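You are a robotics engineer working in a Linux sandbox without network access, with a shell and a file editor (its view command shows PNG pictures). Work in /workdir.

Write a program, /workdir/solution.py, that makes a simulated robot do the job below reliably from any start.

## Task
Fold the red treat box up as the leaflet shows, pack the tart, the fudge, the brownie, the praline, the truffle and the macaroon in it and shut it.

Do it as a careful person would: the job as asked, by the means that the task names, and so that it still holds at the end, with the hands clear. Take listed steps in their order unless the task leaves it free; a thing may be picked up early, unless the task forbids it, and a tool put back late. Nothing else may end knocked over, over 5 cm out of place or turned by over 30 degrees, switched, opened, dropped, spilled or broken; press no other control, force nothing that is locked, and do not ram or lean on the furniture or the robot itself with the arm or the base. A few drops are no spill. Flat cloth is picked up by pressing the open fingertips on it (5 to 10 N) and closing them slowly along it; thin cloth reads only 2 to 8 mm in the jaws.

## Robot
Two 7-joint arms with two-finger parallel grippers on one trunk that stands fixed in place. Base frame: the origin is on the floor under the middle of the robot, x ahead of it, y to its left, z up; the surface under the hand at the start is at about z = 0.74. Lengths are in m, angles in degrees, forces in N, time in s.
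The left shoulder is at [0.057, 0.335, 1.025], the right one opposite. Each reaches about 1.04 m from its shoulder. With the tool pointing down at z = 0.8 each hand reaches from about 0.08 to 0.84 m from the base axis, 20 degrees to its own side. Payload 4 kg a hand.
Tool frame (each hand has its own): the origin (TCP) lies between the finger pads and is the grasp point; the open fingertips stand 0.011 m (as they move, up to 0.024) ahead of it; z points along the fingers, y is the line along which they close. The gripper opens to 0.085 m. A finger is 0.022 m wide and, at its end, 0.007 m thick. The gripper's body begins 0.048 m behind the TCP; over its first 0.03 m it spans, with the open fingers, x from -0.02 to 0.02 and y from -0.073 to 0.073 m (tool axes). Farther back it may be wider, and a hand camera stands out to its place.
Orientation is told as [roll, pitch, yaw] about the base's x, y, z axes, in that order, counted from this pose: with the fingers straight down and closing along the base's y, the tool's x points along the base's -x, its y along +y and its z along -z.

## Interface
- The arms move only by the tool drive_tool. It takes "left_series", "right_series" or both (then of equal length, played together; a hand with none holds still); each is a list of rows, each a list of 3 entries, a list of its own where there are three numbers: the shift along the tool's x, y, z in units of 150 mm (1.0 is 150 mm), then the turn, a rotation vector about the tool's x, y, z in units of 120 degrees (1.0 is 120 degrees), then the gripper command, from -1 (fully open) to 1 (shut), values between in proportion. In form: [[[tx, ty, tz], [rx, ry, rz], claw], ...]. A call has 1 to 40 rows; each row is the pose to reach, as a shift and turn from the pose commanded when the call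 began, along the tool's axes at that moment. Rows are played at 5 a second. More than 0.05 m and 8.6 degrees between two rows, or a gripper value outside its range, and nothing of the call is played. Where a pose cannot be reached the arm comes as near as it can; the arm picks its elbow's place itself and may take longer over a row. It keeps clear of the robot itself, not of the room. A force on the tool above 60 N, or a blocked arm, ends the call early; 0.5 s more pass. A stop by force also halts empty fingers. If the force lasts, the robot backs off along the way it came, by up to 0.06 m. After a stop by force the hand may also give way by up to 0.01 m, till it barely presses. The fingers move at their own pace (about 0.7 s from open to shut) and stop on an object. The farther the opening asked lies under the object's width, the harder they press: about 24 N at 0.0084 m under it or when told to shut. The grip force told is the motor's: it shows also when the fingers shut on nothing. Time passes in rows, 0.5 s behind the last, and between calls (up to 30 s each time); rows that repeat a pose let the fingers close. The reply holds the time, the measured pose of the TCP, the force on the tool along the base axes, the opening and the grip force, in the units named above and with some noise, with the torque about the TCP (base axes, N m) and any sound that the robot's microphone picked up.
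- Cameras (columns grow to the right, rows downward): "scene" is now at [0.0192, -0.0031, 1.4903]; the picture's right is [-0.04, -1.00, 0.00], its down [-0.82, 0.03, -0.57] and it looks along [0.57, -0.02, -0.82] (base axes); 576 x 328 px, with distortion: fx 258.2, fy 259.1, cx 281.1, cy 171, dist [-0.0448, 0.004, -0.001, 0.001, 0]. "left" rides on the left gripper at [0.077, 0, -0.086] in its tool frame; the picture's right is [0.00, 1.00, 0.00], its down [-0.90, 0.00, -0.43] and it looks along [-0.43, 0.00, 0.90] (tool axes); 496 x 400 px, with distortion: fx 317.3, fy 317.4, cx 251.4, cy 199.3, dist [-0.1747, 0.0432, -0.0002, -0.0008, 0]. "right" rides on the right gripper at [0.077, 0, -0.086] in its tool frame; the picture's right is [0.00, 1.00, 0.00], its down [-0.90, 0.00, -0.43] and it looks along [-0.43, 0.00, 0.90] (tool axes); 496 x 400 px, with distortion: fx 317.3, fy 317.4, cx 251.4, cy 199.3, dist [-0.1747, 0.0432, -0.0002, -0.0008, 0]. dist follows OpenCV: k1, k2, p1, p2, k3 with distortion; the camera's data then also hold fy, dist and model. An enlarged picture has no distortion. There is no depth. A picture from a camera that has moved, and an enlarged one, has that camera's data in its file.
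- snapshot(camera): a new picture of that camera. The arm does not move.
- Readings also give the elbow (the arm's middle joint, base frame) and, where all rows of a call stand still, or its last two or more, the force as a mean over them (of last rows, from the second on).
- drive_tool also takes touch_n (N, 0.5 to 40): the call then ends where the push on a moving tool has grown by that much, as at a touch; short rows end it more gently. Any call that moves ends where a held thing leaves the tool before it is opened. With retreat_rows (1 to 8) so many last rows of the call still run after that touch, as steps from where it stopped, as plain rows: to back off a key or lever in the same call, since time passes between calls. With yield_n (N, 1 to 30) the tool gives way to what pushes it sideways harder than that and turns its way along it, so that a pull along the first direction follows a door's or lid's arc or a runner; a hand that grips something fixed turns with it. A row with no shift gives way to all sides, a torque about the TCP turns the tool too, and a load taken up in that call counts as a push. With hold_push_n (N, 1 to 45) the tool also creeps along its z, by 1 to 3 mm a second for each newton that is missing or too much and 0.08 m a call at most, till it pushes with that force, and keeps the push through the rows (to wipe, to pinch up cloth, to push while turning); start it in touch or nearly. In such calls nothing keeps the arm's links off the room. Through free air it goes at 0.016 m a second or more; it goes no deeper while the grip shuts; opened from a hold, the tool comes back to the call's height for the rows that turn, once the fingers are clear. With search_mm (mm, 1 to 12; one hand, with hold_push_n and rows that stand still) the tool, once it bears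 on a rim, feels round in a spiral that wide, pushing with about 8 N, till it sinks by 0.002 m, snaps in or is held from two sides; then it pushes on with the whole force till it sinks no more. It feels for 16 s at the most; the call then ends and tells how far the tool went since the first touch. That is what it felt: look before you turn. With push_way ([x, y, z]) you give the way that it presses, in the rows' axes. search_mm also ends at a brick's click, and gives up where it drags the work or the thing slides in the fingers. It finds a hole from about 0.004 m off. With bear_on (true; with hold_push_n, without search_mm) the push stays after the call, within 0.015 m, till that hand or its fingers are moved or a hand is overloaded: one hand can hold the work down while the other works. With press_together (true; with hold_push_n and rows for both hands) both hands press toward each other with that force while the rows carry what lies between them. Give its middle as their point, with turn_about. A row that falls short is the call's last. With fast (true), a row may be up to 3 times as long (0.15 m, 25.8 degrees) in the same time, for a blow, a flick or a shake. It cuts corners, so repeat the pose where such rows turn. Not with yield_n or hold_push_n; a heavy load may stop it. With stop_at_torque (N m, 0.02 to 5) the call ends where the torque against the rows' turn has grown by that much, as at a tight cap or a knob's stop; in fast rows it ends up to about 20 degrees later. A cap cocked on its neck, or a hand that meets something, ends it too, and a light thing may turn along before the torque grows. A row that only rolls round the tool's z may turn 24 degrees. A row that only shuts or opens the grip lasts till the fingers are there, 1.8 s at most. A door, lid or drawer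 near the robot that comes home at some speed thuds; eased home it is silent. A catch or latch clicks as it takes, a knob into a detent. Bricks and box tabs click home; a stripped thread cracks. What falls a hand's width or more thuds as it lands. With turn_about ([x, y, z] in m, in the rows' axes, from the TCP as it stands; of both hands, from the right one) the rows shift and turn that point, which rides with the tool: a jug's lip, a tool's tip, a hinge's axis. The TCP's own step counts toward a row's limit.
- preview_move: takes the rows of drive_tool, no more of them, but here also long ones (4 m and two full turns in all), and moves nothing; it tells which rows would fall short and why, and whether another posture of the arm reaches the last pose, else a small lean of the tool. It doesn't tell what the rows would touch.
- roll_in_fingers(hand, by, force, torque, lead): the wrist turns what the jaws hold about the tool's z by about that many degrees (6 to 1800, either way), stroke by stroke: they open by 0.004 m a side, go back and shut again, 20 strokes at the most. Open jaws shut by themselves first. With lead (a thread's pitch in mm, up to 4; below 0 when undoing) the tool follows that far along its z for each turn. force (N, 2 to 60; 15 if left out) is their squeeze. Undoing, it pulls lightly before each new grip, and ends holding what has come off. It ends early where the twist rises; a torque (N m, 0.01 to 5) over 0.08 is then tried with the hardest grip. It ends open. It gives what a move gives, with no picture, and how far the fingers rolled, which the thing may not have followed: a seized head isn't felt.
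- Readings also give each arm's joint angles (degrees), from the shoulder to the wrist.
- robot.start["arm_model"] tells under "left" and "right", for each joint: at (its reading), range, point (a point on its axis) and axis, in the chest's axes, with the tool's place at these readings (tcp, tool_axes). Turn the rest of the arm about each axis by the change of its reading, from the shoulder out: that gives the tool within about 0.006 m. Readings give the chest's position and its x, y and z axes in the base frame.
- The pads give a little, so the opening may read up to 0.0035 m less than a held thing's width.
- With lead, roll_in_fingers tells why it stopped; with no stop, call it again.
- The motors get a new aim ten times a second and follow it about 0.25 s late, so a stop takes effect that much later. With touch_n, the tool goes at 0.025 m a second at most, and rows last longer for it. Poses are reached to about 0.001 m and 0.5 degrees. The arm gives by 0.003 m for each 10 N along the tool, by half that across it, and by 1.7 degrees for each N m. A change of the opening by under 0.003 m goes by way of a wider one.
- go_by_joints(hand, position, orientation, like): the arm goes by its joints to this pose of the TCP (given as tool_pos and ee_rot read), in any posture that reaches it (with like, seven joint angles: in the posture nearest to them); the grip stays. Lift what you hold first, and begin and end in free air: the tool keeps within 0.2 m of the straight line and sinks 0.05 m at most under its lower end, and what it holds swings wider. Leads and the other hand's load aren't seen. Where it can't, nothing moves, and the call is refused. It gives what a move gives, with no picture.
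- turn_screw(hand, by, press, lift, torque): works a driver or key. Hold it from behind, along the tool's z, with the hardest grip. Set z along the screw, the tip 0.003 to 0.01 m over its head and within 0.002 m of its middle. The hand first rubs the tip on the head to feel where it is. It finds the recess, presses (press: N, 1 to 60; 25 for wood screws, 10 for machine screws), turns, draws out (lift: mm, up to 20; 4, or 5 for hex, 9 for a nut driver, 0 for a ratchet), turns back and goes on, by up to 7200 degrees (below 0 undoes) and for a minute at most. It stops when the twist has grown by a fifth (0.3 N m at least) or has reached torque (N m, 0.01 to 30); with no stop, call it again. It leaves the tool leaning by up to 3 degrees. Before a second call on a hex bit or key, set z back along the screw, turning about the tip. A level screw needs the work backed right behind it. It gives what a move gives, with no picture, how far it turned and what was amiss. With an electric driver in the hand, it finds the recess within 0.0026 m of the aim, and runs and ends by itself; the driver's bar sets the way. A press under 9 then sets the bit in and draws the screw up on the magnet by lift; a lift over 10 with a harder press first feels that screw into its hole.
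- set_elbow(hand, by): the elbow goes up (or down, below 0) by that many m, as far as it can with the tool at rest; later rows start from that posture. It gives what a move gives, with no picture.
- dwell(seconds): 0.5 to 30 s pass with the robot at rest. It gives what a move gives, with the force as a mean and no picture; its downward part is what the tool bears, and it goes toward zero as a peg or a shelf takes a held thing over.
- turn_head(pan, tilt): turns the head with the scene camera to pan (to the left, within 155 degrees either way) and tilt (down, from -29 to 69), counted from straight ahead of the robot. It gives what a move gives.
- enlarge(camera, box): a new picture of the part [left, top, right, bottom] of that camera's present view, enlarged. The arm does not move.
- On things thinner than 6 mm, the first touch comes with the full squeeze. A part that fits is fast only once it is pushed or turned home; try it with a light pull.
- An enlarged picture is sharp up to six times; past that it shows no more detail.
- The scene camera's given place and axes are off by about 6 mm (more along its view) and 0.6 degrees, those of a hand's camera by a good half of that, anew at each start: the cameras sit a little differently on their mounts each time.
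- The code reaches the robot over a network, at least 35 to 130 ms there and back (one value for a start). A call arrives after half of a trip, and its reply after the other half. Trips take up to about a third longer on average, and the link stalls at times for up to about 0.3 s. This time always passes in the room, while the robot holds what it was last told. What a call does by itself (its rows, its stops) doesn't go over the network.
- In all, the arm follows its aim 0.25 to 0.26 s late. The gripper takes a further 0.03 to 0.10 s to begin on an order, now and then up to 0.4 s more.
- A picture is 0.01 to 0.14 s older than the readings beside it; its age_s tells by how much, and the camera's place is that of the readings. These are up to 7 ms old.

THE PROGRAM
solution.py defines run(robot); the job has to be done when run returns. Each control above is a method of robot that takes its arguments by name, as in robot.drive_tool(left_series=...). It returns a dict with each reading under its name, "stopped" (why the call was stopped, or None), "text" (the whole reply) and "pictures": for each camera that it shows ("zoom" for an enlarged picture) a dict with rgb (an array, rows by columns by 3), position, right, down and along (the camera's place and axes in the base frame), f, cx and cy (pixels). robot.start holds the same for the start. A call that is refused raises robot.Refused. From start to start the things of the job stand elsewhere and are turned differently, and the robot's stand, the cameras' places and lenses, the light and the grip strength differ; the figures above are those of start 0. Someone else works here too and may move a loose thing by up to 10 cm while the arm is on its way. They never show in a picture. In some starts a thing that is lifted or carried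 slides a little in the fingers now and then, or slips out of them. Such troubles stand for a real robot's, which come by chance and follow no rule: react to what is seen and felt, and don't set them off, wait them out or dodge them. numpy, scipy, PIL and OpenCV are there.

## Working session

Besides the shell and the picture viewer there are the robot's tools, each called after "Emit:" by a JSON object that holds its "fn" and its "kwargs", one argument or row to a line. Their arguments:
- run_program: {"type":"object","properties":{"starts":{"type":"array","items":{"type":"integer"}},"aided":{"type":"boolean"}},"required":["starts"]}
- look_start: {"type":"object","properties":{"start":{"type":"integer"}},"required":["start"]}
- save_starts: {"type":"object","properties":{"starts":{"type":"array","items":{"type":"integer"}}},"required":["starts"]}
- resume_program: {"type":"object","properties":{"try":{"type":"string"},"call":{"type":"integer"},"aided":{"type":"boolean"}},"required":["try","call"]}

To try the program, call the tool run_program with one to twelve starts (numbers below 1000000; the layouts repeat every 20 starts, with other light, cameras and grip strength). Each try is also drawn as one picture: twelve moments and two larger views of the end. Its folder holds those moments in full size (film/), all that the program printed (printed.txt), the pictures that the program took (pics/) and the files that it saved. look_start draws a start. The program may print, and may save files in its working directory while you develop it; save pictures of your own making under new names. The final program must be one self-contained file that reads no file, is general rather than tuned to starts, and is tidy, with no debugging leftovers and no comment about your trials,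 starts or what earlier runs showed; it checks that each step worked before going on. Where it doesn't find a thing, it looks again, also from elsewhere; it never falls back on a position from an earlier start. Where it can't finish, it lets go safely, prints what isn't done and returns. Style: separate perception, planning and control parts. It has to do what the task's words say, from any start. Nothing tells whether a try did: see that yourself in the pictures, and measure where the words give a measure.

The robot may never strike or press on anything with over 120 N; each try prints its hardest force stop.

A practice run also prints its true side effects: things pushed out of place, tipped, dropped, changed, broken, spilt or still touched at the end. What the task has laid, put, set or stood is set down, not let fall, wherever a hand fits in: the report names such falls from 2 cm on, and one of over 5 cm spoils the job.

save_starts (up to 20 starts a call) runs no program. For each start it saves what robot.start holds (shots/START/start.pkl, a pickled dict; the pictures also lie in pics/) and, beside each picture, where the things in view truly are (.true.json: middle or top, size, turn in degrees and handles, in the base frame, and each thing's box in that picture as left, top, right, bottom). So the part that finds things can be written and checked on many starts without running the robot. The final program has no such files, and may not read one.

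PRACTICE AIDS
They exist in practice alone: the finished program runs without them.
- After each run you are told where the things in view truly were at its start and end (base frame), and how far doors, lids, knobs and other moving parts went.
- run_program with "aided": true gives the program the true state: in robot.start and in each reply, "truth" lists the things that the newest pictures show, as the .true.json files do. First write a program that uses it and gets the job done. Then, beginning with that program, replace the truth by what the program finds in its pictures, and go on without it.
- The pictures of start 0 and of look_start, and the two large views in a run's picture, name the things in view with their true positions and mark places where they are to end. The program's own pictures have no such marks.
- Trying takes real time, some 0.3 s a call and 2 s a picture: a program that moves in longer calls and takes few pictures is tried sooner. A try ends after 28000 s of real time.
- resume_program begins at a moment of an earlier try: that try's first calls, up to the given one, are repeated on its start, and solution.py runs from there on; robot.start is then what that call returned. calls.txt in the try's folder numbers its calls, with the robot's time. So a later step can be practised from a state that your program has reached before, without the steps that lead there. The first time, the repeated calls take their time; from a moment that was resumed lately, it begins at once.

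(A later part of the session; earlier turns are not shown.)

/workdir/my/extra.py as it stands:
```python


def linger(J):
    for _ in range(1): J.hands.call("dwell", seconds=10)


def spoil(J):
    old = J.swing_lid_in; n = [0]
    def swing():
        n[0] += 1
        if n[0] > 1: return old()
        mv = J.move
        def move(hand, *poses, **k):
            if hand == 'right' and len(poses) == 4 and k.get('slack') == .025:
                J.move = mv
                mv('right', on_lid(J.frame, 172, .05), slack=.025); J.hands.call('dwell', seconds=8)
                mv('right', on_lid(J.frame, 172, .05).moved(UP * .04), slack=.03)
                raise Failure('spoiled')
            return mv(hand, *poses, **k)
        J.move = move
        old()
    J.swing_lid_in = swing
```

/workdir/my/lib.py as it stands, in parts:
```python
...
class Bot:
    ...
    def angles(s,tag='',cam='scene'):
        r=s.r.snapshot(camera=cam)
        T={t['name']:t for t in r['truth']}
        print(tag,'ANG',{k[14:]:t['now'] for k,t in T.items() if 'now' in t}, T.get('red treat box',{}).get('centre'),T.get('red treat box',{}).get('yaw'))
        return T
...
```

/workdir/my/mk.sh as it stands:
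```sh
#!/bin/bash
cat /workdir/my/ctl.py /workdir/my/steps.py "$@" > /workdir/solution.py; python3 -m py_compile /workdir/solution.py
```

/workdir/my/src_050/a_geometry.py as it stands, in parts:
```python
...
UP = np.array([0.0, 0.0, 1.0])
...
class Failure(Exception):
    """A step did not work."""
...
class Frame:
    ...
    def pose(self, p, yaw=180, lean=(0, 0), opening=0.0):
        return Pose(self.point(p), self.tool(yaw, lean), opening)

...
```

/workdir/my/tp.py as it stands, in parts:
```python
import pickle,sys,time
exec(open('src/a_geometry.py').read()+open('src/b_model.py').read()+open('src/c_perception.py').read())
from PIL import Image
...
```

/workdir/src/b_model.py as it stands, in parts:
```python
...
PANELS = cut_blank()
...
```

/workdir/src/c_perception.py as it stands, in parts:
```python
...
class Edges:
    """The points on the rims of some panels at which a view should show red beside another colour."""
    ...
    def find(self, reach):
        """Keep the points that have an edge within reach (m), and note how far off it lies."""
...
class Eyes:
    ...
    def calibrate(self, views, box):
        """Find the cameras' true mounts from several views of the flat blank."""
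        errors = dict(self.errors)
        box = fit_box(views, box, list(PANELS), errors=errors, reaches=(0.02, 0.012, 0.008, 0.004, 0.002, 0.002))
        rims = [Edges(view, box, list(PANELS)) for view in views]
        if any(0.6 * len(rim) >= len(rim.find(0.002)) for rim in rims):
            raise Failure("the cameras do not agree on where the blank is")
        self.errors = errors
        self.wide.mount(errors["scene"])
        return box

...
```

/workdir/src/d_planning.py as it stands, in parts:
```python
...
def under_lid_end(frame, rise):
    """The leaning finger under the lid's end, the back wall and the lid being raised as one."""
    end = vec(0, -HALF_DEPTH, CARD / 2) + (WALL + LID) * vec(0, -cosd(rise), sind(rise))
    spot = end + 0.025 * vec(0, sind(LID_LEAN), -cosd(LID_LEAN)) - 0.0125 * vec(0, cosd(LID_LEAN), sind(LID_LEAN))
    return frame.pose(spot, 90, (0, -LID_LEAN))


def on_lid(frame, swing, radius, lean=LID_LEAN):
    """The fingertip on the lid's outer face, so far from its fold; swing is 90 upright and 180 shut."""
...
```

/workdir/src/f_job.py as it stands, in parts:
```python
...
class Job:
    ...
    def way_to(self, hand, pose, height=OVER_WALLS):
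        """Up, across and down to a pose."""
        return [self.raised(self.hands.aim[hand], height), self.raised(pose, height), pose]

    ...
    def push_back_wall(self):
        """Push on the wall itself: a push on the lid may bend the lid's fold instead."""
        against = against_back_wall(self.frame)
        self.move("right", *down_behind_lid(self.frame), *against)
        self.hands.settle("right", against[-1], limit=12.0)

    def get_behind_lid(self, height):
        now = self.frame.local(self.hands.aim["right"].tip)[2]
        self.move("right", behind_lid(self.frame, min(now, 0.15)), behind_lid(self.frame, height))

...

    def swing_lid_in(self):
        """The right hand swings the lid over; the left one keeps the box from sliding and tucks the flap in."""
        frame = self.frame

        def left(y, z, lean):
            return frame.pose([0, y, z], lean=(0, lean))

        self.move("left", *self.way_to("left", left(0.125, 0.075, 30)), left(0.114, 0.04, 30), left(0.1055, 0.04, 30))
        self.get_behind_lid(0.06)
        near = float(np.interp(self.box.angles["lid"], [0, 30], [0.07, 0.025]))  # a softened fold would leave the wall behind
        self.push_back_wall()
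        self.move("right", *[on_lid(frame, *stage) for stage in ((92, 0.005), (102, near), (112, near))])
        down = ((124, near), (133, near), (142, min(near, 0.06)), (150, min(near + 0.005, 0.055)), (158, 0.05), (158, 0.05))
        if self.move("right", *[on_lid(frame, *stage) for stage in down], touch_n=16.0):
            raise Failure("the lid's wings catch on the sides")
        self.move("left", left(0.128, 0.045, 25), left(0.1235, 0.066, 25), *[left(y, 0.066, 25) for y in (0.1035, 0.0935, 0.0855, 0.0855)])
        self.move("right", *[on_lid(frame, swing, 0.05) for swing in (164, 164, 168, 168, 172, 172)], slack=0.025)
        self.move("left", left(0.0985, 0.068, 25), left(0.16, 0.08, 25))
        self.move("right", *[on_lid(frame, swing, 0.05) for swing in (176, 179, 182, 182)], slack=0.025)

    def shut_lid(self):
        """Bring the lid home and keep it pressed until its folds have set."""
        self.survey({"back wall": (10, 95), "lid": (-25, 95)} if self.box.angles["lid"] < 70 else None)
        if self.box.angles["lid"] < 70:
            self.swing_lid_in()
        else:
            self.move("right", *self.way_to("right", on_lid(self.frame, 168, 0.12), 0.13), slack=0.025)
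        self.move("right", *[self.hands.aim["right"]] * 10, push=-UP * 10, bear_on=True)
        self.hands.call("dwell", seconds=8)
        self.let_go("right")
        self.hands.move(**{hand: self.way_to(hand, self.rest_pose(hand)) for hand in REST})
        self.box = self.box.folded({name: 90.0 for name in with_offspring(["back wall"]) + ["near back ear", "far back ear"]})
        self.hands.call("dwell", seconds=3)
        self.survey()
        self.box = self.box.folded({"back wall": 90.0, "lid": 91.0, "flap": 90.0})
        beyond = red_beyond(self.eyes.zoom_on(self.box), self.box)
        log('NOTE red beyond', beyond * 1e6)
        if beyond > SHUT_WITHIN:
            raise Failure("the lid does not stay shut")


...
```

```bash
cd /workdir
python3 - <<'E'
f='src/f_job.py'
s=open(f).read()
a=s.index('    def swing_lid_in(self):'); b=s.index('    def shut_lid(self):')
s=s[:a]+'''    def swing_lid_over(self):
        """Swing the lid till its wings are in. The finger must not rub up a straight lid: that tips the box."""
        frame = self.frame
        self.get_behind_lid(0.06)
        if self.box.angles["lid"] < 13:
            up = [under_lid_end(frame, rise) for rise in (22, 30, 38, 48, 58)]
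            up += [on_lid(frame, *stage) for stage in ((65, 0.158), (75, 0.158), (85, 0.158), (95, 0.14), (105, 0.11), (115, 0.085))]
            radii = (0.075, 0.07, 0.06, 0.055, 0.05, 0.05)
        else:
            self.push_back_wall()
            up = [on_lid(frame, *stage) for stage in ((88, 0.005), (102, 0.025), (112, 0.025))]
            radii = (0.025, 0.025, 0.025, 0.03, 0.05, 0.05)
        self.move("right", *up)
        if self.move("right", *[on_lid(frame, *stage) for stage in zip((124, 133, 142, 150, 158, 158), radii)], touch_n=16.0):
            raise Failure("the lid's wings catch on the sides")

    def bring_lid_in(self):
        """The right hand turns the lid; the left one keeps the box from sliding and tucks the flap in."""
        frame = self.frame

        def left(y, z, lean):
            return frame.pose([0, y, z], lean=(0, lean))

        self.move("left", *self.way_to("left", left(0.125, 0.075, 30)), left(0.114, 0.04, 30), left(0.1055, 0.04, 30))
        self.swing_lid_over()
        self.move("left", left(0.128, 0.045, 25), left(0.1235, 0.066, 25), *[left(y, 0.066, 25) for y in (0.1035, 0.0935, 0.0855, 0.0855)])
        self.move("right", *[on_lid(frame, swing, 0.05) for swing in (164, 164, 168, 168, 172, 172)], slack=0.025)
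        self.move("left", left(0.0985, 0.068, 25), left(0.16, 0.08, 25))
        self.move("right", *[on_lid(frame, swing, 0.05) for swing in (176, 179, 182, 182)], slack=0.025)

'''+s[b:]
s=s.replace('self.swing_lid_in()','self.bring_lid_in()')
open(f,'w').write(s)
f='src/c_perception.py'
s=open(f).read()
s=s.replace('''        rims = [Edges(view, box, list(PANELS)) for view in views]
        if any(0.6 * len(rim) >= len(rim.find(0.002)) for rim in rims):
            raise Failure("the cameras do not agree on where the blank is")
''','''        for view in views:
            edges = Edges(view, box, list(PANELS))
            expected = len(edges)
            if len(edges.find(0.002)) <= 0.6 * expected:
                raise Failure("the cameras do not agree on where the blank is")
''')
open(f,'w').write(s)
E
rm my/extra.py; cat my/t15.py; python3 my/t15.py 050; grep -l "left the tool" runs/050_start*/log.txt; grep -c "" runs/050_start*/log.txt | head -3
```

```text
import sys,glob,pickle,json,re,numpy as np
run=sys.argv[1]
def T_of(t): return {x['name'].replace('red treat box ','').replace('red treat ',''):x for x in t}
for d in sorted(glob.glob(f'runs/{run}_start*')):
    s=int(d.split('start')[1]); T0=T_of(json.load(open(f'shots/{s%20}/pics/000_scene.true.json'))['things'])
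    L=open(d+'/log.txt').read()
    m=re.search(r'STEP slide_blank.* at (-?\d+),(-?\d+),\d+ (\S+)',L)
    out=[]
    if m:
        e=np.array([int(m[1]),int(m[2])])-np.array(T0['box']['centre'][:2])*1000
        if np.abs(e).max()>6: out.append(f'box@start {e.round()}')
    last=None
    for l in L.split('\n'):
        b=re.search(r' box\((-?\d+),(-?\d+),(-?\d+)\)',l)
        if b and 'drag' not in l and not l.startswith(('  press','  swing','  find_blank','  look_over')) and max(abs(int(b[1])),abs(int(b[2])))>9 and last!=l.split()[0]: out.append(l.split()[0]+l.split()[1]+b[0]); last=l.split()[0]
    seen={}
    for f in sorted(glob.glob(d+'/sv*.pkl')+glob.glob(d+'/tr*.pkl'),key=lambda f:int(f[-6:-4])):
        T=pickle.load(open(f,'rb'))['truth']
        for n in ('tart','fudge','brownie','praline','truffle','macaroon'):
            if n in T:
                c=np.array(T[n]['centre']); p=seen.get(n,np.array(T0[n]['centre']) if n in T0 else c)
                if np.linalg.norm(c-p)>.006 and 'box' in T and np.abs(c-T['box']['centre'])[:2].max()>.1: out.append(f'{n}@{f[-8:-4]} {((c-p)*1000).round()}')
                seen[n]=c
    print(s,out)
1 ['slide_tray#145 box(-0,106,-0)']
10 ['slide_tray#137 box(-1,62,0)']
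11 []
14 ['slide_tray#125 box(-1,48,0)']
15 ['touch#14 box(-8,-13,-1)', 'slide_tray#168 box(-2,71,-1)']
16 ['slide_tray#152 box(25,76,0)']
18 ['slide_tray#135 box(1,103,0)', 'shut_lid#318 box(4,11,0)', 'let_go#321 box(4,11,0)', 'shut_lid#322 box(4,11,0)']
3 ['slide_tray#153 box(4,116,1)', 'macaroon@sv49 [-70.   7.   0.]', 'macaroon@tr50 [-22.   3.   0.]']
4 ['slide_tray#139 box(-1,120,1)']
5 ['slide_tray#135 box(-1,120,1)']
6 ['slide_tray#137 box(-0,65,-0)']
8 ['slide_tray#146 box(-6,100,0)', 'withdraw#367 box(-2,19,0)', 'look_from#371 box(-2,23,0)', 'withdraw#385 box(-4,22,0)']
runs/050_start1/log.txt
runs/050_start10/log.txt
runs/050_start14/log.txt
runs/050_start15/log.txt
runs/050_start16/log.txt
runs/050_start18/log.txt
runs/050_start3/log.txt
runs/050_start4/log.txt
runs/050_start5/log.txt
runs/050_start6/log.txt
runs/050_start8/log.txt
runs/050_start1/log.txt:371
runs/050_start10/log.txt:356
runs/050_start11/log.txt:104
```

```bash
cd /workdir; wc -l src/*.py; cat src/mk.sh; cat my/all.sh
```

```text
  125 src/a_geometry.py
  152 src/b_model.py
  409 src/c_perception.py
  255 src/d_planning.py
  104 src/dev.py
  147 src/e_control.py
  619 src/f_job.py
 1811 total
#!/bin/bash
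# usage: mk.sh "python list of steps" [step run_dir[@call]...]
cd /workdir
cat src/a_*.py src/b_*.py src/c_*.py src/d_*.py src/e_*.py src/f_*.py src/dev.py > solution.py
[ -f my/extra.py ] && cat my/extra.py >> solution.py
steps=$1; step=$2; shift; shift; S=""
for a in "$@"; do
  d=${a%@*}; st=$step; [[ $d == *:* ]] && st=${d#*:} && d=${d%:*}
  R=$(grep "'step': '$st'" runs/$d/states.txt | head -1); n=$(echo $R | grep -o "'n': [0-9]*" | cut -c6-)
  if [[ $a == *@* ]]; then n=${a#*@}; R="dict($R, n=$n, aim={})"; fi
  t=$(awk -v n=$n '$1==n{print $2}' runs/$d/calls.txt); echo "resume $d call $n t $t"; S="$S ($t, $R),"
done
printf "\n\ndef run(robot):\n    S = [%s]\n    dev_run(robot, $steps, min(S, key=lambda s: abs(s[0] - robot.start['time']))[1] if S else None)\n" "$S" >> solution.py
python3 -m py_compile solution.py
ALL="['find_blank','slide_blank','fold_sides','fold_ears','fold_front','fold_wings','raise_back','pack','shut_lid']"
```

```bash
cd /workdir; cat src/f_job.py
```

```text
# ======================================================================================
# The job
# ======================================================================================

REST = {"left": (0.40, 0.29, 0.27), "right": (0.36, -0.55, 0.27)}
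OVER_WALLS = 0.09
DRAG_FORCE = 18.0
SHUT_WITHIN = 150e-6  # m2 of card that may show outside the outline of a shut box
FRONT = ("front wall", "wall top", "inner wall")


class Job:
    def __init__(self, robot):
        self.hands = Hands(robot)
        self.eyes = Eyes(robot, self.hands)
        self.box = Box(Frame([0.5, -0.15, ROUGH_TABLE_HEIGHT], 0))
        self.table = None
        self.treats = dict.fromkeys(TREATS)  # where each was last seen
        self.slots = {}  # where each was let go of in the box, in box axes

    @property
    def frame(self):
        return self.box.frame

    # ---------------------------------------------------------------- means

    def survey(self, search=None, *hands):
        """Look at the box; what is packed in it goes along if it has moved."""
        packed, before = self.packed(), self.frame
        self.box = self.eyes.survey(self.box, search or {}, hands)
        for name, place in packed.items():
            self.treats[name] = Frame(self.frame.point(before.local(place.origin)), place.yaw + self.frame.yaw - before.yaw)

    def packed(self):
        return {name: place for name, place in self.treats.items() if place and self.box.encloses(place.origin)}

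    def move(self, hand, *poses, **options):
        return self.hands.move(**{hand: list(poses)}, **options)

    def raised(self, pose, height=OVER_WALLS):
        return pose.at_height(max(pose.tip[2], self.frame.origin[2] + height))

    def way_to(self, hand, pose, height=OVER_WALLS):
        """Up, across and down to a pose."""
        return [self.raised(self.hands.aim[hand], height), self.raised(pose, height), pose]

    def rest_pose(self, hand):
        return Frame([0, 0, self.frame.origin[2]], 0).pose(REST[hand])

    def hold(self, hand, spot, lean, others=()):
        """Set a fingertip on a flat part of the box, to press it to the table."""
        for _ in range(7):
            tip = self.frame.local(self.hands.aim[hand].tip)
            tilt = lean_in_reach(hand, self.frame, [*spot, 0], lean, others=others)
            down = self.frame.pose([*spot, CARD + tip_droop(tilt) - 0.001], lean=tilt)
            if norm(tip[:2] - spot) > 0.015 or tip[2] > OVER_WALLS + 0.01:
                self.move(hand, *self.way_to(hand, self.raised(down)))
                self.survey(None, hand)
            elif tip[2] > 0.025:
                self.move(hand, self.raised(down), down.moved(UP * 0.01), down)
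                self.survey()
            else:
                return
        raise Failure("the box does not keep still")

    def bear(self, hand, sideways=(0, 0), most=32.0):
        """Bear down with the holding hand, leaning against a push that is to come."""
        force = min(most, bearable(hand, self.hands.aim[hand]))
        try:
            self.hands.press({hand: self.frame.way([*sideways, -force])})
            self.move(hand, self.hands.aim[hand], push=-UP * force, bear_on=True)
        except Blocked:
            if force < 15:
                raise
            self.bear(hand, sideways, force - 3)

    def let_go(self, hand):
        self.hands.ease_off(hand)
        self.move(hand, self.hands.aim[hand].moved(UP * 0.015), self.raised(self.hands.aim[hand]), slack=0.04)

    def withdraw(self):
        """Let go of the work and bring both hands to rest."""
        hands = self.hands
        for hand in REST:
            with suppress(Failure):
                hands.ease_off(hand)
                if hands.holds(hand):
                    self.move(hand, *[hands.aim[hand].opened(min(hands.width(hand) + 0.02, MAX_OPENING))] * 3, slack=0.04)
            with suppress(Failure):
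                pose, rest = hands.aim[hand], self.rest_pose(hand)
                back = pose.moved(-0.04 * pose.axes[:, 2])
                self.move(hand, back, back.at_height(max(back.tip[2], rest.tip[2])), slack=0.1)
                self.move(hand, rest, slack=0.1)

    def attempt(self, step, folds):
        """Do a step. Where it fails: let go, see how the box and these folds stand, and try again."""
        search = {name: span for name in PANELS for ending, span in folds.items() if name.endswith(ending)}
        failures = []
        while len(failures) < 3:
            try:
                if failures and self.table:
                    self.look_from(self.frame.point([0.08, 0.1 + 0.06 * len(failures), 0]), 0.28)
                    self.survey(search, "left")
                return step(self)
            except Failure as failure:
                failures.append(failure)
                self.withdraw()
        raise failures[0]

    # ---------------------------------------------------------------- getting ready

    def find_blank(self):
        hands, eyes = self.hands, self.eyes
        for hand in ("right", "left"):
            hands.swing(hand, self.rest_pose(hand))
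        for pan, tilt in ((-4, 57), (-18, 52), (10, 52)):
            hands.call("turn_head", pan=pan, tilt=tilt)
            with suppress(Failure):
                self.box = find_box(eyes.snap("scene"), self.box, 0.35, 180)
                self.box = eyes.calibrate([eyes.zoom_on(self.box)], self.box)
                self.box = eyes.calibrate(self.look_over_blank(), self.box)
                self.table = Table(eyes.wide, self.box)
                return
            self.withdraw()
        raise Failure("the flat box is not to be seen")

    def look_over_blank(self):
        """Views of the blank from the head and from both hands; the table's height is felt as well."""
        hands, views = self.hands, [self.eyes.zoom_on(self.box)]
        for height, turned in ((0.22, 90), (0.13, 0)):
            poses = {}
            for hand, side, y in (("left", 1, 0.12), ("right", -1, -0.19)):
                lean = lean_in_reach(hand, self.frame, [0, y, height])
                poses[hand] = self.frame.pose([0, y, height], 180 - side * turned - self.frame.yaw, lean)
            hands.move(**{hand: [pose] for hand, pose in poses.items()})
            views += [self.eyes.snap(hand) for hand in poses]
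        self.move("right", hands.aim["right"].at_height(self.frame.origin[2] + 0.02))
        if not hands.touch("right", -UP * 0.04):
            raise Failure("the table is not where it seems to be")
        pose = hands.aim["right"]
        height = pose.tip[2] - np.abs(pose.axes[2, :2]) @ (HALF_FINGER, 0.0075) - CARD + 0.0005
        self.box = Box(Frame([*self.frame.origin[:2], height], self.frame.yaw))
        return views

    def slide_blank(self):
        """Draw the blank with two fingertips to where there is room to fold it."""
        for _ in range(5):
            goal = choose_work_place(self.table, self.frame)
            if goal is None:
                return
            self.drag(goal)
            self.box = self.eyes.locate(self.box, list(PANELS), 0.2)
        if norm(self.frame.origin - goal.origin) > 0.025:
            raise Failure("the blank does not slide")

    def drag(self, goal):
        hands, frame, path = self.hands, self.frame, drag_path(self.frame, goal)
        backs = np.array([[0, y, 0] for y in (-0.28, -0.25, -0.22, -0.19, -0.12)])
        back = backs[np.argmax(np.append(self.table.support(frame.point(backs))[:-1] > 0.04, True))]
        ways = {}
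        for hand, spot, side in (("left", vec(0, 0.18, 0), 1), ("right", back, -1)):
            lean = lean_in_reach(hand, goal, goal.local([step.point(spot) for step in path]), (-8, 10 * side))
            spot = spot + UP * (CARD + tip_droop(lean) - 0.001)
            way = [Pose(step.point(spot), goal.tool(180, lean)) for step in path]
            ways[hand] = way + [way[-1].moved(unit(way[-1].tip - way[0].tip + UP * 1e-4) * DRAG_FORCE * GIVE / 2)]
        hands.move(**{hand: self.way_to(hand, way[0], 0.05) for hand, way in ways.items()})
        hands.press({hand: -UP * DRAG_FORCE for hand in ways}, tolerance=4.0)
        hands.move(**{hand: [pose.at_height(hands.aim[hand].tip[2]) for pose in way[1:]] for hand, way in ways.items()},
                   step=0.02, slack=0.04)
        hands.ease_off(*ways)
        hands.move(**{hand: [hands.aim[hand].moved(UP * 0.015), self.raised(hands.aim[hand], 0.12)] for hand in ways},
                   slack=0.04)

    # ---------------------------------------------------------------- folding

    def pry(self, hand, spot, out, yaw, lean, radius, top, push):
        """Raise a flat panel a little by the friction of a fingertip that presses against its edge."""
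        hands, inward = self.hands, -self.frame.way(out)
        self.move(hand, *self.way_to(hand, self.frame.pose(spot + UP * (0.005 + tip_droop(lean)), yaw, lean)))
        hands.touch(hand, -UP * 0.008)
        self.move(hand, *[hands.aim[hand].moved(-UP * min(0.0005 * row, 0.0015)) for row in range(1, 7)], push=inward * push)
        start = hands.aim[hand].moved(UP * max(0.0, hands.force(hand)[2]) * GIVE / 2)
        arc = [start.moved(radius * (inward * (1 - cosd(a)) + UP * sind(a))) for a in np.linspace(0, top, 7)]
        self.move(hand, *arc, push=(inward * cosd(top / 3) - UP * sind(top / 3)) * push)
        start = hands.aim[hand]
        off = -inward * ((spot - self.frame.local(start.tip)) @ out + 0.002)
        self.move(hand, *[start.moved(off * share - UP * 0.006 * share) for share in (0.35, 0.7, 1.0, 1.0)], slack=0.03)

    def crease(self, flap, angle):
        """Fold a panel far over and keep it there, so that it springs back to upright."""
        way, start = flap.creasing(self.frame, angle), self.hands.aim["right"]
        self.move("right", *([way[0].at_height(start.tip[2])] if norm(start.tip - way[0].tip) > 0.02 else []), *way, slack=0.02)
        self.hands.settle("right", way[-1], tries=4)
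        self.hands.call("dwell", seconds=5)
        off = [Pose(self.frame.point(flap.fold + flap.out * out + UP * up), way[6].axes) for out, up in ((0.035, 0.05), (0.05, OVER_WALLS))]
        self.move("right", *way[:-5:-1], *off)

    def fold_up(self, name, pry_along, crease_along, angle, enough):
        """With the left hand holding its parent down, stand a panel up with the right one."""
        flap = Flap(name, pry_along)
        ears = {ear: (-40, 15) for ear, panel in PANELS.items() if panel.parent == name}
        push = 14.0
        for _ in range(7):
            if self.box.angles[name] >= enough:
                return
            if self.box.angles[name] < 8:
                self.bear("left", flap.out[:2] * push / 2)
                self.pry("right", flap.beside(0.006, 0), flap.out, flap.yaw,
                         flap.lean(self.frame, [flap.beside(0.01, 0), flap.behind(45)]), flap.length, 42, push)
                self.survey({name: (0, 45)}, "right")
                push = min(push + 2, 18)
            else:
                self.crease(Flap(name, crease_along), angle)
                self.survey({name: (0, 110), **ears}, "right")
                angle = min(angle + 3, 160)
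        if self.box.angles[name] < enough - 4:
            raise Failure("the %s does not stay up" % name)

    def fold_sides(self):
        self.hold("left", (0, 0.058), (-10, 22), Flap("near side", 0.03).creasing(self.frame, 30)
                  + Flap("near side", -0.04).creasing(self.frame, 150))
        for side in SIDES.values():
            self.fold_up(side + " side", 0.03, -0.04, 154, 84)

    def fold_ear(self, hand, sx, sy, lean=(0, 0)):
        def at(*angles):
            return [behind_ear(self.frame, hand, sx, sy, angle, lean) for angle in angles]

        name = "%s %s ear" % (SIDES[sx], ENDS[sy])
        for last in (162, 166, 170):
            if self.box.angles[name] < 72:
                first = min(-30.0, self.box.angles[name] - 20) if self.box.angles[name] < 40 else self.box.angles[name] - 35
                self.move(hand, *self.way_to(hand, *at(first)), *at(*np.linspace(first, last, 11)[1:]), *at(last))
                self.move(hand, *at(140, 110, 80, 50), self.raised(*at(50)))
                self.survey({SIDES[sx] + " side": (70, 100), name: (-40, 130)}, hand)
        if self.box.angles[name] < 72:
            raise Failure("the %s does not stay in" % name)

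    def straighten_side(self, sx):
        """Nudge a side that leans out, since it would lift its ear into the way of the inner wall."""
        name = SIDES[sx] + " side"
        for x in (0.1015, 0.099):
            if self.box.angles[name] >= 88:
                return
            lean = lean_in_reach("left", self.frame, [sx * 0.125, 0.07, 0.035], (0, 12), (0.4, 1.0))
            x -= sx * 0.021 * np.tan(np.radians(lean[0])) * (sx * lean[0] < 0)
            off, on = (self.frame.pose([sx * out, 0.07, 0.035], lean=lean) for out in (x + 0.023, x))
            self.move("left", *self.way_to("left", off), on, on)
            self.move("left", off, self.raised(off))
            self.survey({name: (70, 100)}, "left")

    def fold_ears(self):
        self.hold("left", (0, 0.058), (-10, 22))
        self.bear("left", most=20.0)
        for sx in (1, -1):
            self.fold_ear("right", sx, -1)
        self.let_go("left")
        self.move("left", self.frame.pose([0, 0.16, 0.1], lean=(0, 10)))
        self.hold("right", (0, -0.056), (0, -20))
        self.bear("right", most=20.0)
        for sx, lean in ((1, (-8, 8)), (-1, (0, 0))):
            self.fold_ear("left", sx, 1, lean)
            self.straighten_side(sx)

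    def catch_front(self):
        """Pry the end of the inner wall off the table."""
        end = PANELS["inner wall"].corners[2, 1]
        for push in (14.0, 15.0, 16.5, 18.0):
            self.bear("right", (0, push / 2))
            self.pry("left", vec(0, end + HALF_FINGER + 0.006, 0), vec(0, 1, 0), 270, (0, 0), 0.06, 48, push)
            self.box = self.box.folded(dict.fromkeys(FRONT, 0.0))
            self.survey({"front wall": (0, 15), "wall top": (0, 15), "inner wall": (-10, 30)}, "left")
            if self.box.point("inner wall", [0, end, 0])[2] - self.frame.origin[2] > 0.009:
                return
        raise Failure("the front wall does not come off the table")

    def raise_front(self):
        """Stand the front wall up from under the inner wall's end, and open the jaws over the top."""
        def at(angle, roll=90, lag=0.018):
            spot = [0, HALF_DEPTH + 0.108 * cosd(angle) + 0.0105 + (90 - roll) * 0.00006, max(0.003, 0.112 * sind(angle) - lag)]
            return self.frame.pose(spot, 180 + roll, lean_in_reach("left", self.frame, spot, ease=(1.0, 0.7)))

        self.move("left", self.frame.pose([0, 0.231, 0.02], 270), self.frame.pose([0, 0.2245, 0.003], 270),
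                  *[at(angle) for angle in (11, 15, 20, 26, 32, 40, 48, 56)],
                  at(64, 65, 0.022), at(72, 40, 0.027), at(79, 15, 0.032), at(84, 0, 0.036))
< truncated lines 286-335 >
...):
        """Draw the tray along by its pinched front wall, and let go of it."""
        hands = self.hands
        self.move("left", *[hands.aim["left"].opened(0.0)] * 3, slack=0.03)
        self.let_go("right")
        self.survey()
        shift = slide_forward(self.table, self.frame)
        self.move("left", hands.aim["left"].moved(shift), step=0.02)
        self.box = Box(Frame(self.frame.origin + shift, self.frame.yaw), self.box.angles)
        opened = hands.aim["left"].opened(0.03)
        self.move("left", opened, opened, opened.moved(UP * 0.005), slack=0.03)
        hands.move(left=[self.raised(opened)], right=[self.frame.pose([-0.1, -0.34, 0.1])])
        hands.call("set_elbow", hand="left", by=0.2)

    def fold_front(self):
        if self.hands.clicks < 2:
            self.hold("right", (0, -0.056), (0, -20))
            if self.box.angles["front wall"] < 25:
                self.catch_front()
                self.raise_front()
            else:
                self.bear("right")
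                self.raise_front_again()
            self.roll_inner_wall()
            self.press_tabs_home()
            self.slide_tray()

    def fold_wings(self):
        self.hold("left", (0, -0.2), (-10, 22), Flap("near wing", -0.24).creasing(self.frame, 145))
        for side in SIDES.values():
            self.fold_up(side + " wing", -0.24, -0.29, 154, 86)
        self.move("right", self.frame.pose([0.1, -0.35, 0.1]))
        self.fold_up("flap", 0, 0, 143, 77)

    def lift_by_flap(self):
        """Raise the lid by its flap for a while, so that it stays off the table."""
        frame = self.frame
        self.move("right", *self.way_to("right", holding_flap(frame, 0, 0.04, -0.04)), holding_flap(frame, 0, 0.04))
        self.move("right", *[holding_flap(frame, 0, 0)] * 3)
        if not self.move("right", *[holding_flap(frame, rise, 0) for rise in np.linspace(10, 60, 6)]):
            self.hands.call("dwell", seconds=3)
            self.move("right", *[holding_flap(frame, rise, 0) for rise in (50, 40, 30)])
        self.move("right", *[holding_flap(frame, 30, 0.04)] * 3, holding_flap(frame, 30, 0.04, -0.02))
        self.move("right", frame.pose([0, -0.33, 0.18], 135), behind_lid(frame, 0.12))
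        self.survey({"back wall": (0, 40), "lid": (-20, 20), "flap": (60, 100)}, "right")

    def raise_back(self):
        """Lift the lid until a finger fits under it, then push it up till the back wall stands."""
        self.let_go("left")
        self.hold("left", (0, 0.02), (0, 15))
        self.bear("left", (0, -2), most=25.0)
        for _ in range(3):
            if self.lid_rise() < 9:
                self.lift_by_flap()
        if self.lid_rise() < 9:
            raise Failure("the lid does not come off the table")
        self.get_behind_lid(0.12)
        self.move("right", self.frame.pose([0, -0.365, 0.02], 90, (0, -LID_LEAN)), *[under_lid_end(self.frame, rise) for rise in (9, 16)])
        self.push_back_wall()
        self.hands.call("dwell", seconds=5)
        self.move("right", *against_back_wall(self.frame)[-2::-1], behind_lid(self.frame, 0.06))
        self.survey({"back wall": (10, 80), "lid": (-25, 30)}, "right")
        if self.box.angles["back wall"] < 20:
            raise Failure("the back wall does not stay raised")
        self.let_go("left")

    def push_back_wall(self):
        """Push on the wall itself: a push on the lid may bend the lid's fold instead."""
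        against = against_back_wall(self.frame)
        self.move("right", *down_behind_lid(self.frame), *against)
        self.hands.settle("right", against[-1], limit=12.0)

    def get_behind_lid(self, height):
        now = self.frame.local(self.hands.aim["right"].tip)[2]
        self.move("right", behind_lid(self.frame, min(now, 0.15)), behind_lid(self.frame, height))

    def lid_rise(self):
        """How steeply the lid's end is seen from the foot of the back wall."""
        end = self.frame.local(self.box.point("lid", [0, FLAP_FOLD, CARD / 2]))
        return np.degrees(np.arctan2(end[2] - CARD / 2, -HALF_DEPTH - end[1]))

    # ---------------------------------------------------------------- packing

    def note_treats(self, view, middle, reach, sought):
        """Bring the places of the treats up to date from a view; tell whether it shows the sought one."""
        known = {name: place for name, place in self.packed().items() if name != sought}
        expected = {name: place for name, place in self.treats.items() if name not in known}
        seen = name_blobs(find_blobs(view, self.box, self.table, middle, reach, known), expected, self.box)
        self.treats.update(seen)
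        return sought in seen

    def look_from(self, point, height):
        """The left hand's view from above a point; the fingers stand open, out of the way."""
        spot = Frame([*point[:2], self.frame.origin[2]], 0)
        pose = spot.pose([0, 0, height], lean=lean_in_reach("left", spot, [0, 0, height]), opening=MAX_OPENING)
        self.move("left", self.raised(self.hands.aim["left"]), pose)
        return self.eyes.snap("left")

    def search_for(self, name):
        """Look over the whole table for a treat, from ever other places."""
        area = np.array([[x, y, self.frame.origin[2]] for x in (0.2, 0.82) for y in (-0.18, 0.46)])
        for spot in (REST["left"], (0.33, 0.08), self.frame.origin, (0.6, 0.05), (0.6, 0.3)):
            from_hand = self.look_from(spot, 0.25)
            self.eyes.snap("scene")
            for view in (self.eyes.zoom(area), from_hand, self.eyes.wide):
                if self.note_treats(view, vec(0.52, 0.08), 0.42, name):
                    return True
        return False

    def plan_transfer(self, name):
        others = {other: place for other, place in self.treats.items() if place and other != name}
        return Transfer(TREATS[name], self.treats[name], self.frame, self.table, others)

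    def approach(self, name, transfer):
        """Hover over a treat and look at it from close by; tell whether it is there."""
        last = self.treats[name]
        hover = gripping(transfer.grasp, transfer.pitch, MAX_OPENING).at_height(self.frame.origin[2] + OVER_WALLS)
        self.move("left", *self.way_to("left", hover))
        self.survey()
        if not (self.note_treats(self.eyes.snap("left"), last.origin, 0.17, name)
                or self.note_treats(self.look_from(last.origin + vec(0.03, 0, 0), 0.18), last.origin, 0.2, name)):
            self.treats[name] = None
            return False
        return norm(self.treats[name].origin - last.origin) < 0.03

    def pick(self, treat, transfer):
        """Close the jaws gently on a treat; tell whether they hold it."""
        hands = self.hands
        around = gripping(transfer.grasp, transfer.pitch, treat.width + TAKING_PLAY)
        self.move("left", self.raised(around), around.moved(UP * 0.07))
        hands.touch("left", around.tip - hands.aim["left"].tip)
        if norm(hands.aim["left"].tip - around.tip) < 0.004:
            self.move("left", *[around.opened(treat.grip)] * 4)
            if hands.holds("left") and hands.width("left") < treat.width + 0.005:
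                return True
            self.move("left", around, around)
        self.move("left", self.raised(hands.aim["left"]))
        return False

    def set_down(self, treat, transfer, place):
        """Lower the held treat till it meets something; tell whether it is down at the place, or gone."""
        hands, down = self.hands, gripping(place, transfer.pitch, treat.grip)
        hands.touch("left", down.tip - UP * 0.004 - hands.aim["left"].tip)
        return hands.aim["left"].tip[2] < down.tip[2] + 0.012 or not hands.holds("left")

    def carry_in(self, treat, transfer):
        """Bring the held treat down on the box's floor, unless it slips away."""
        start = transfer.grasp
        for _ in range(3):
            if self.move("left", *transfer.carrying(self.frame, start, treat.grip)):
                return
            before = self.frame
            self.survey()
            if norm(self.frame.origin - before.origin) < 0.005 and self.set_down(treat, transfer, transfer.slot):
                return
            self.move("left", self.raised(self.hands.aim["left"]))
            start, (_, transfer.slot) = transfer.slot, choose_slot(treat, transfer.pitch, self.frame, self.packed())
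        raise Failure("there is no room in the box")

    def put(self, name, transfer):
        """Set the held treat down in the box or, failing that, back where it was."""
        hands, treat = self.hands, TREATS[name]
        self.treats[name] = None
        try:
            self.carry_in(treat, transfer)
        except Failure:
            self.move("left", *self.way_to("left", self.raised(gripping(transfer.grasp, transfer.pitch, treat.grip))))
            self.set_down(treat, transfer, transfer.grasp)
            raise
        if hands.holds("left"):
            self.treats[name] = transfer.slot
            self.slots[name] = Frame(self.frame.local(transfer.slot.origin), transfer.slot.yaw - self.frame.yaw)
        self.move("left", *[hands.aim["left"].opened(treat.width + LEAVING_PLAY)] * 3)

    def check_in_box(self, view, name):
        if not self.note_treats(view, self.frame.origin, 0.17, name):
            self.treats[name] = None

    def pack_treat(self, name):
        treat = TREATS[name]
        for _ in range(8):
            if not self.treats[name] and not self.search_for(name):
                if name not in self.slots:
                    raise Failure("the %s is not to be seen" % name)
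                print("The %s was set down in the box, but is not made out there or anywhere else." % name)
                self.treats[name] = Frame(self.frame.point(self.slots[name].origin), self.frame.yaw + self.slots[name].yaw)
                return
            transfer = self.plan_transfer(name)
            in_its_slot = norm(transfer.slot.origin - transfer.grasp.origin) < 0.012
            if lies_clear(treat, self.treats[name], self.frame) and (in_its_slot or transfer.gap < 0):
                return
            if self.approach(name, transfer):
                transfer = self.plan_transfer(name)
                if self.pick(treat, transfer):
                    self.put(name, transfer)
                    self.check_in_box(self.look_from(self.frame.origin, 0.135), name)
        raise Failure("the %s does not get into the box" % name)

    def pack(self):
        for name in TREATS:
            self.pack_treat(name)
        self.survey()
        view = self.look_from(self.frame.origin, 0.135)
        for name in TREATS:
            self.check_in_box(view, name)
        for name in TREATS:
            if name not in self.packed():
                self.pack_treat(name)
        self.move("left", self.hands.aim["left"].opened(0.0))

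    # ---------------------------------------------------------------- shutting

    def swing_lid_over(self):
        """Swing the lid till its wings are in. The finger must not rub up a straight lid: that tips the box."""
        frame = self.frame
        self.get_behind_lid(0.06)
        if self.box.angles["lid"] < 13:
            up = [under_lid_end(frame, rise) for rise in (22, 30, 38, 48, 58)]
            up += [on_lid(frame, *stage) for stage in ((65, 0.158), (75, 0.158), (85, 0.158), (95, 0.14), (105, 0.11), (115, 0.085))]
            radii = (0.075, 0.07, 0.06, 0.055, 0.05, 0.05)
        else:
            self.push_back_wall()
            up = [on_lid(frame, *stage) for stage in ((88, 0.005), (102, 0.025), (112, 0.025))]
            radii = (0.025, 0.025, 0.025, 0.03, 0.05, 0.05)
        self.move("right", *up)
        if self.move("right", *[on_lid(frame, *stage) for stage in zip((124, 133, 142, 150, 158, 158), radii)], touch_n=16.0):
            raise Failure("the lid's wings catch on the sides")

    def bring_lid_in(self):
        """The right hand turns the lid; the left one keeps the box from sliding and tucks the flap in."""
        frame = self.frame

        def left(y, z, lean):
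            return frame.pose([0, y, z], lean=(0, lean))

        self.move("left", *self.way_to("left", left(0.125, 0.075, 30)), left(0.114, 0.04, 30), left(0.1055, 0.04, 30))
        self.swing_lid_over()
        self.move("left", left(0.128, 0.045, 25), left(0.1235, 0.066, 25), *[left(y, 0.066, 25) for y in (0.1035, 0.0935, 0.0855, 0.0855)])
        self.move("right", *[on_lid(frame, swing, 0.05) for swing in (164, 164, 168, 168, 172, 172)], slack=0.025)
        self.move("left", left(0.0985, 0.068, 25), left(0.16, 0.08, 25))
        self.move("right", *[on_lid(frame, swing, 0.05) for swing in (176, 179, 182, 182)], slack=0.025)

    def shut_lid(self):
        """Bring the lid home and keep it pressed until its folds have set."""
        self.survey({"back wall": (10, 95), "lid": (-25, 95)} if self.box.angles["lid"] < 70 else None)
        if self.box.angles["lid"] < 70:
            self.bring_lid_in()
        else:
            self.move("right", *self.way_to("right", on_lid(self.frame, 168, 0.12), 0.13), slack=0.025)
        self.move("right", *[self.hands.aim["right"]] * 10, push=-UP * 10, bear_on=True)
        self.hands.call("dwell", seconds=8)
        self.let_go("right")
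        self.hands.move(**{hand: self.way_to(hand, self.rest_pose(hand)) for hand in REST})
        self.box = self.box.folded({name: 90.0 for name in with_offspring(["back wall"]) + ["near back ear", "far back ear"]})
        self.hands.call("dwell", seconds=3)
        self.survey()
        self.box = self.box.folded({"back wall": 90.0, "lid": 91.0, "flap": 90.0})
        beyond = red_beyond(self.eyes.zoom_on(self.box), self.box)
        log('NOTE red beyond', beyond * 1e6)
        if beyond > SHUT_WITHIN:
            raise Failure("the lid does not stay shut")


LID_FOLDS = {"back wall": (0, 95), "lid": (-25, 95), "flap": (50, 110)}
STEPS = [  # what is to be done, how, and the folds (by their names' endings) that a failed try may leave at any angle
    ("find the flat box", Job.find_blank, {}),
    ("draw it into reach", Job.slide_blank, {}),
    ("fold up the sides", Job.fold_sides, {"side": (0, 110), "ear": (-40, 15)}),
    ("turn the ears in", Job.fold_ears, {"side": (70, 100), "ear": (-40, 130)}),
    ("fold the front wall up and over the ears", Job.fold_front, {"front wall": (0, 95)}),
    ("fold up the lid's wings and flap", Job.fold_wings, {"wing": (0, 110), "flap": (0, 110)}),
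    ("raise the back wall", Job.raise_back, LID_FOLDS),
    ("pack the treats", Job.pack, {}),
    ("shut the lid", Job.shut_lid, LID_FOLDS)]


def run(robot):
    job = Job(robot)
    for number, (_, step, folds) in enumerate(STEPS):
        try:
            job.attempt(step, folds)
        except Failure as failure:
            print("Stopped: %s. Not done: %s." % (failure, "; ".join(text for text, _, _ in STEPS[number:])))
            return
    print("The box is folded, packed and shut.")
```

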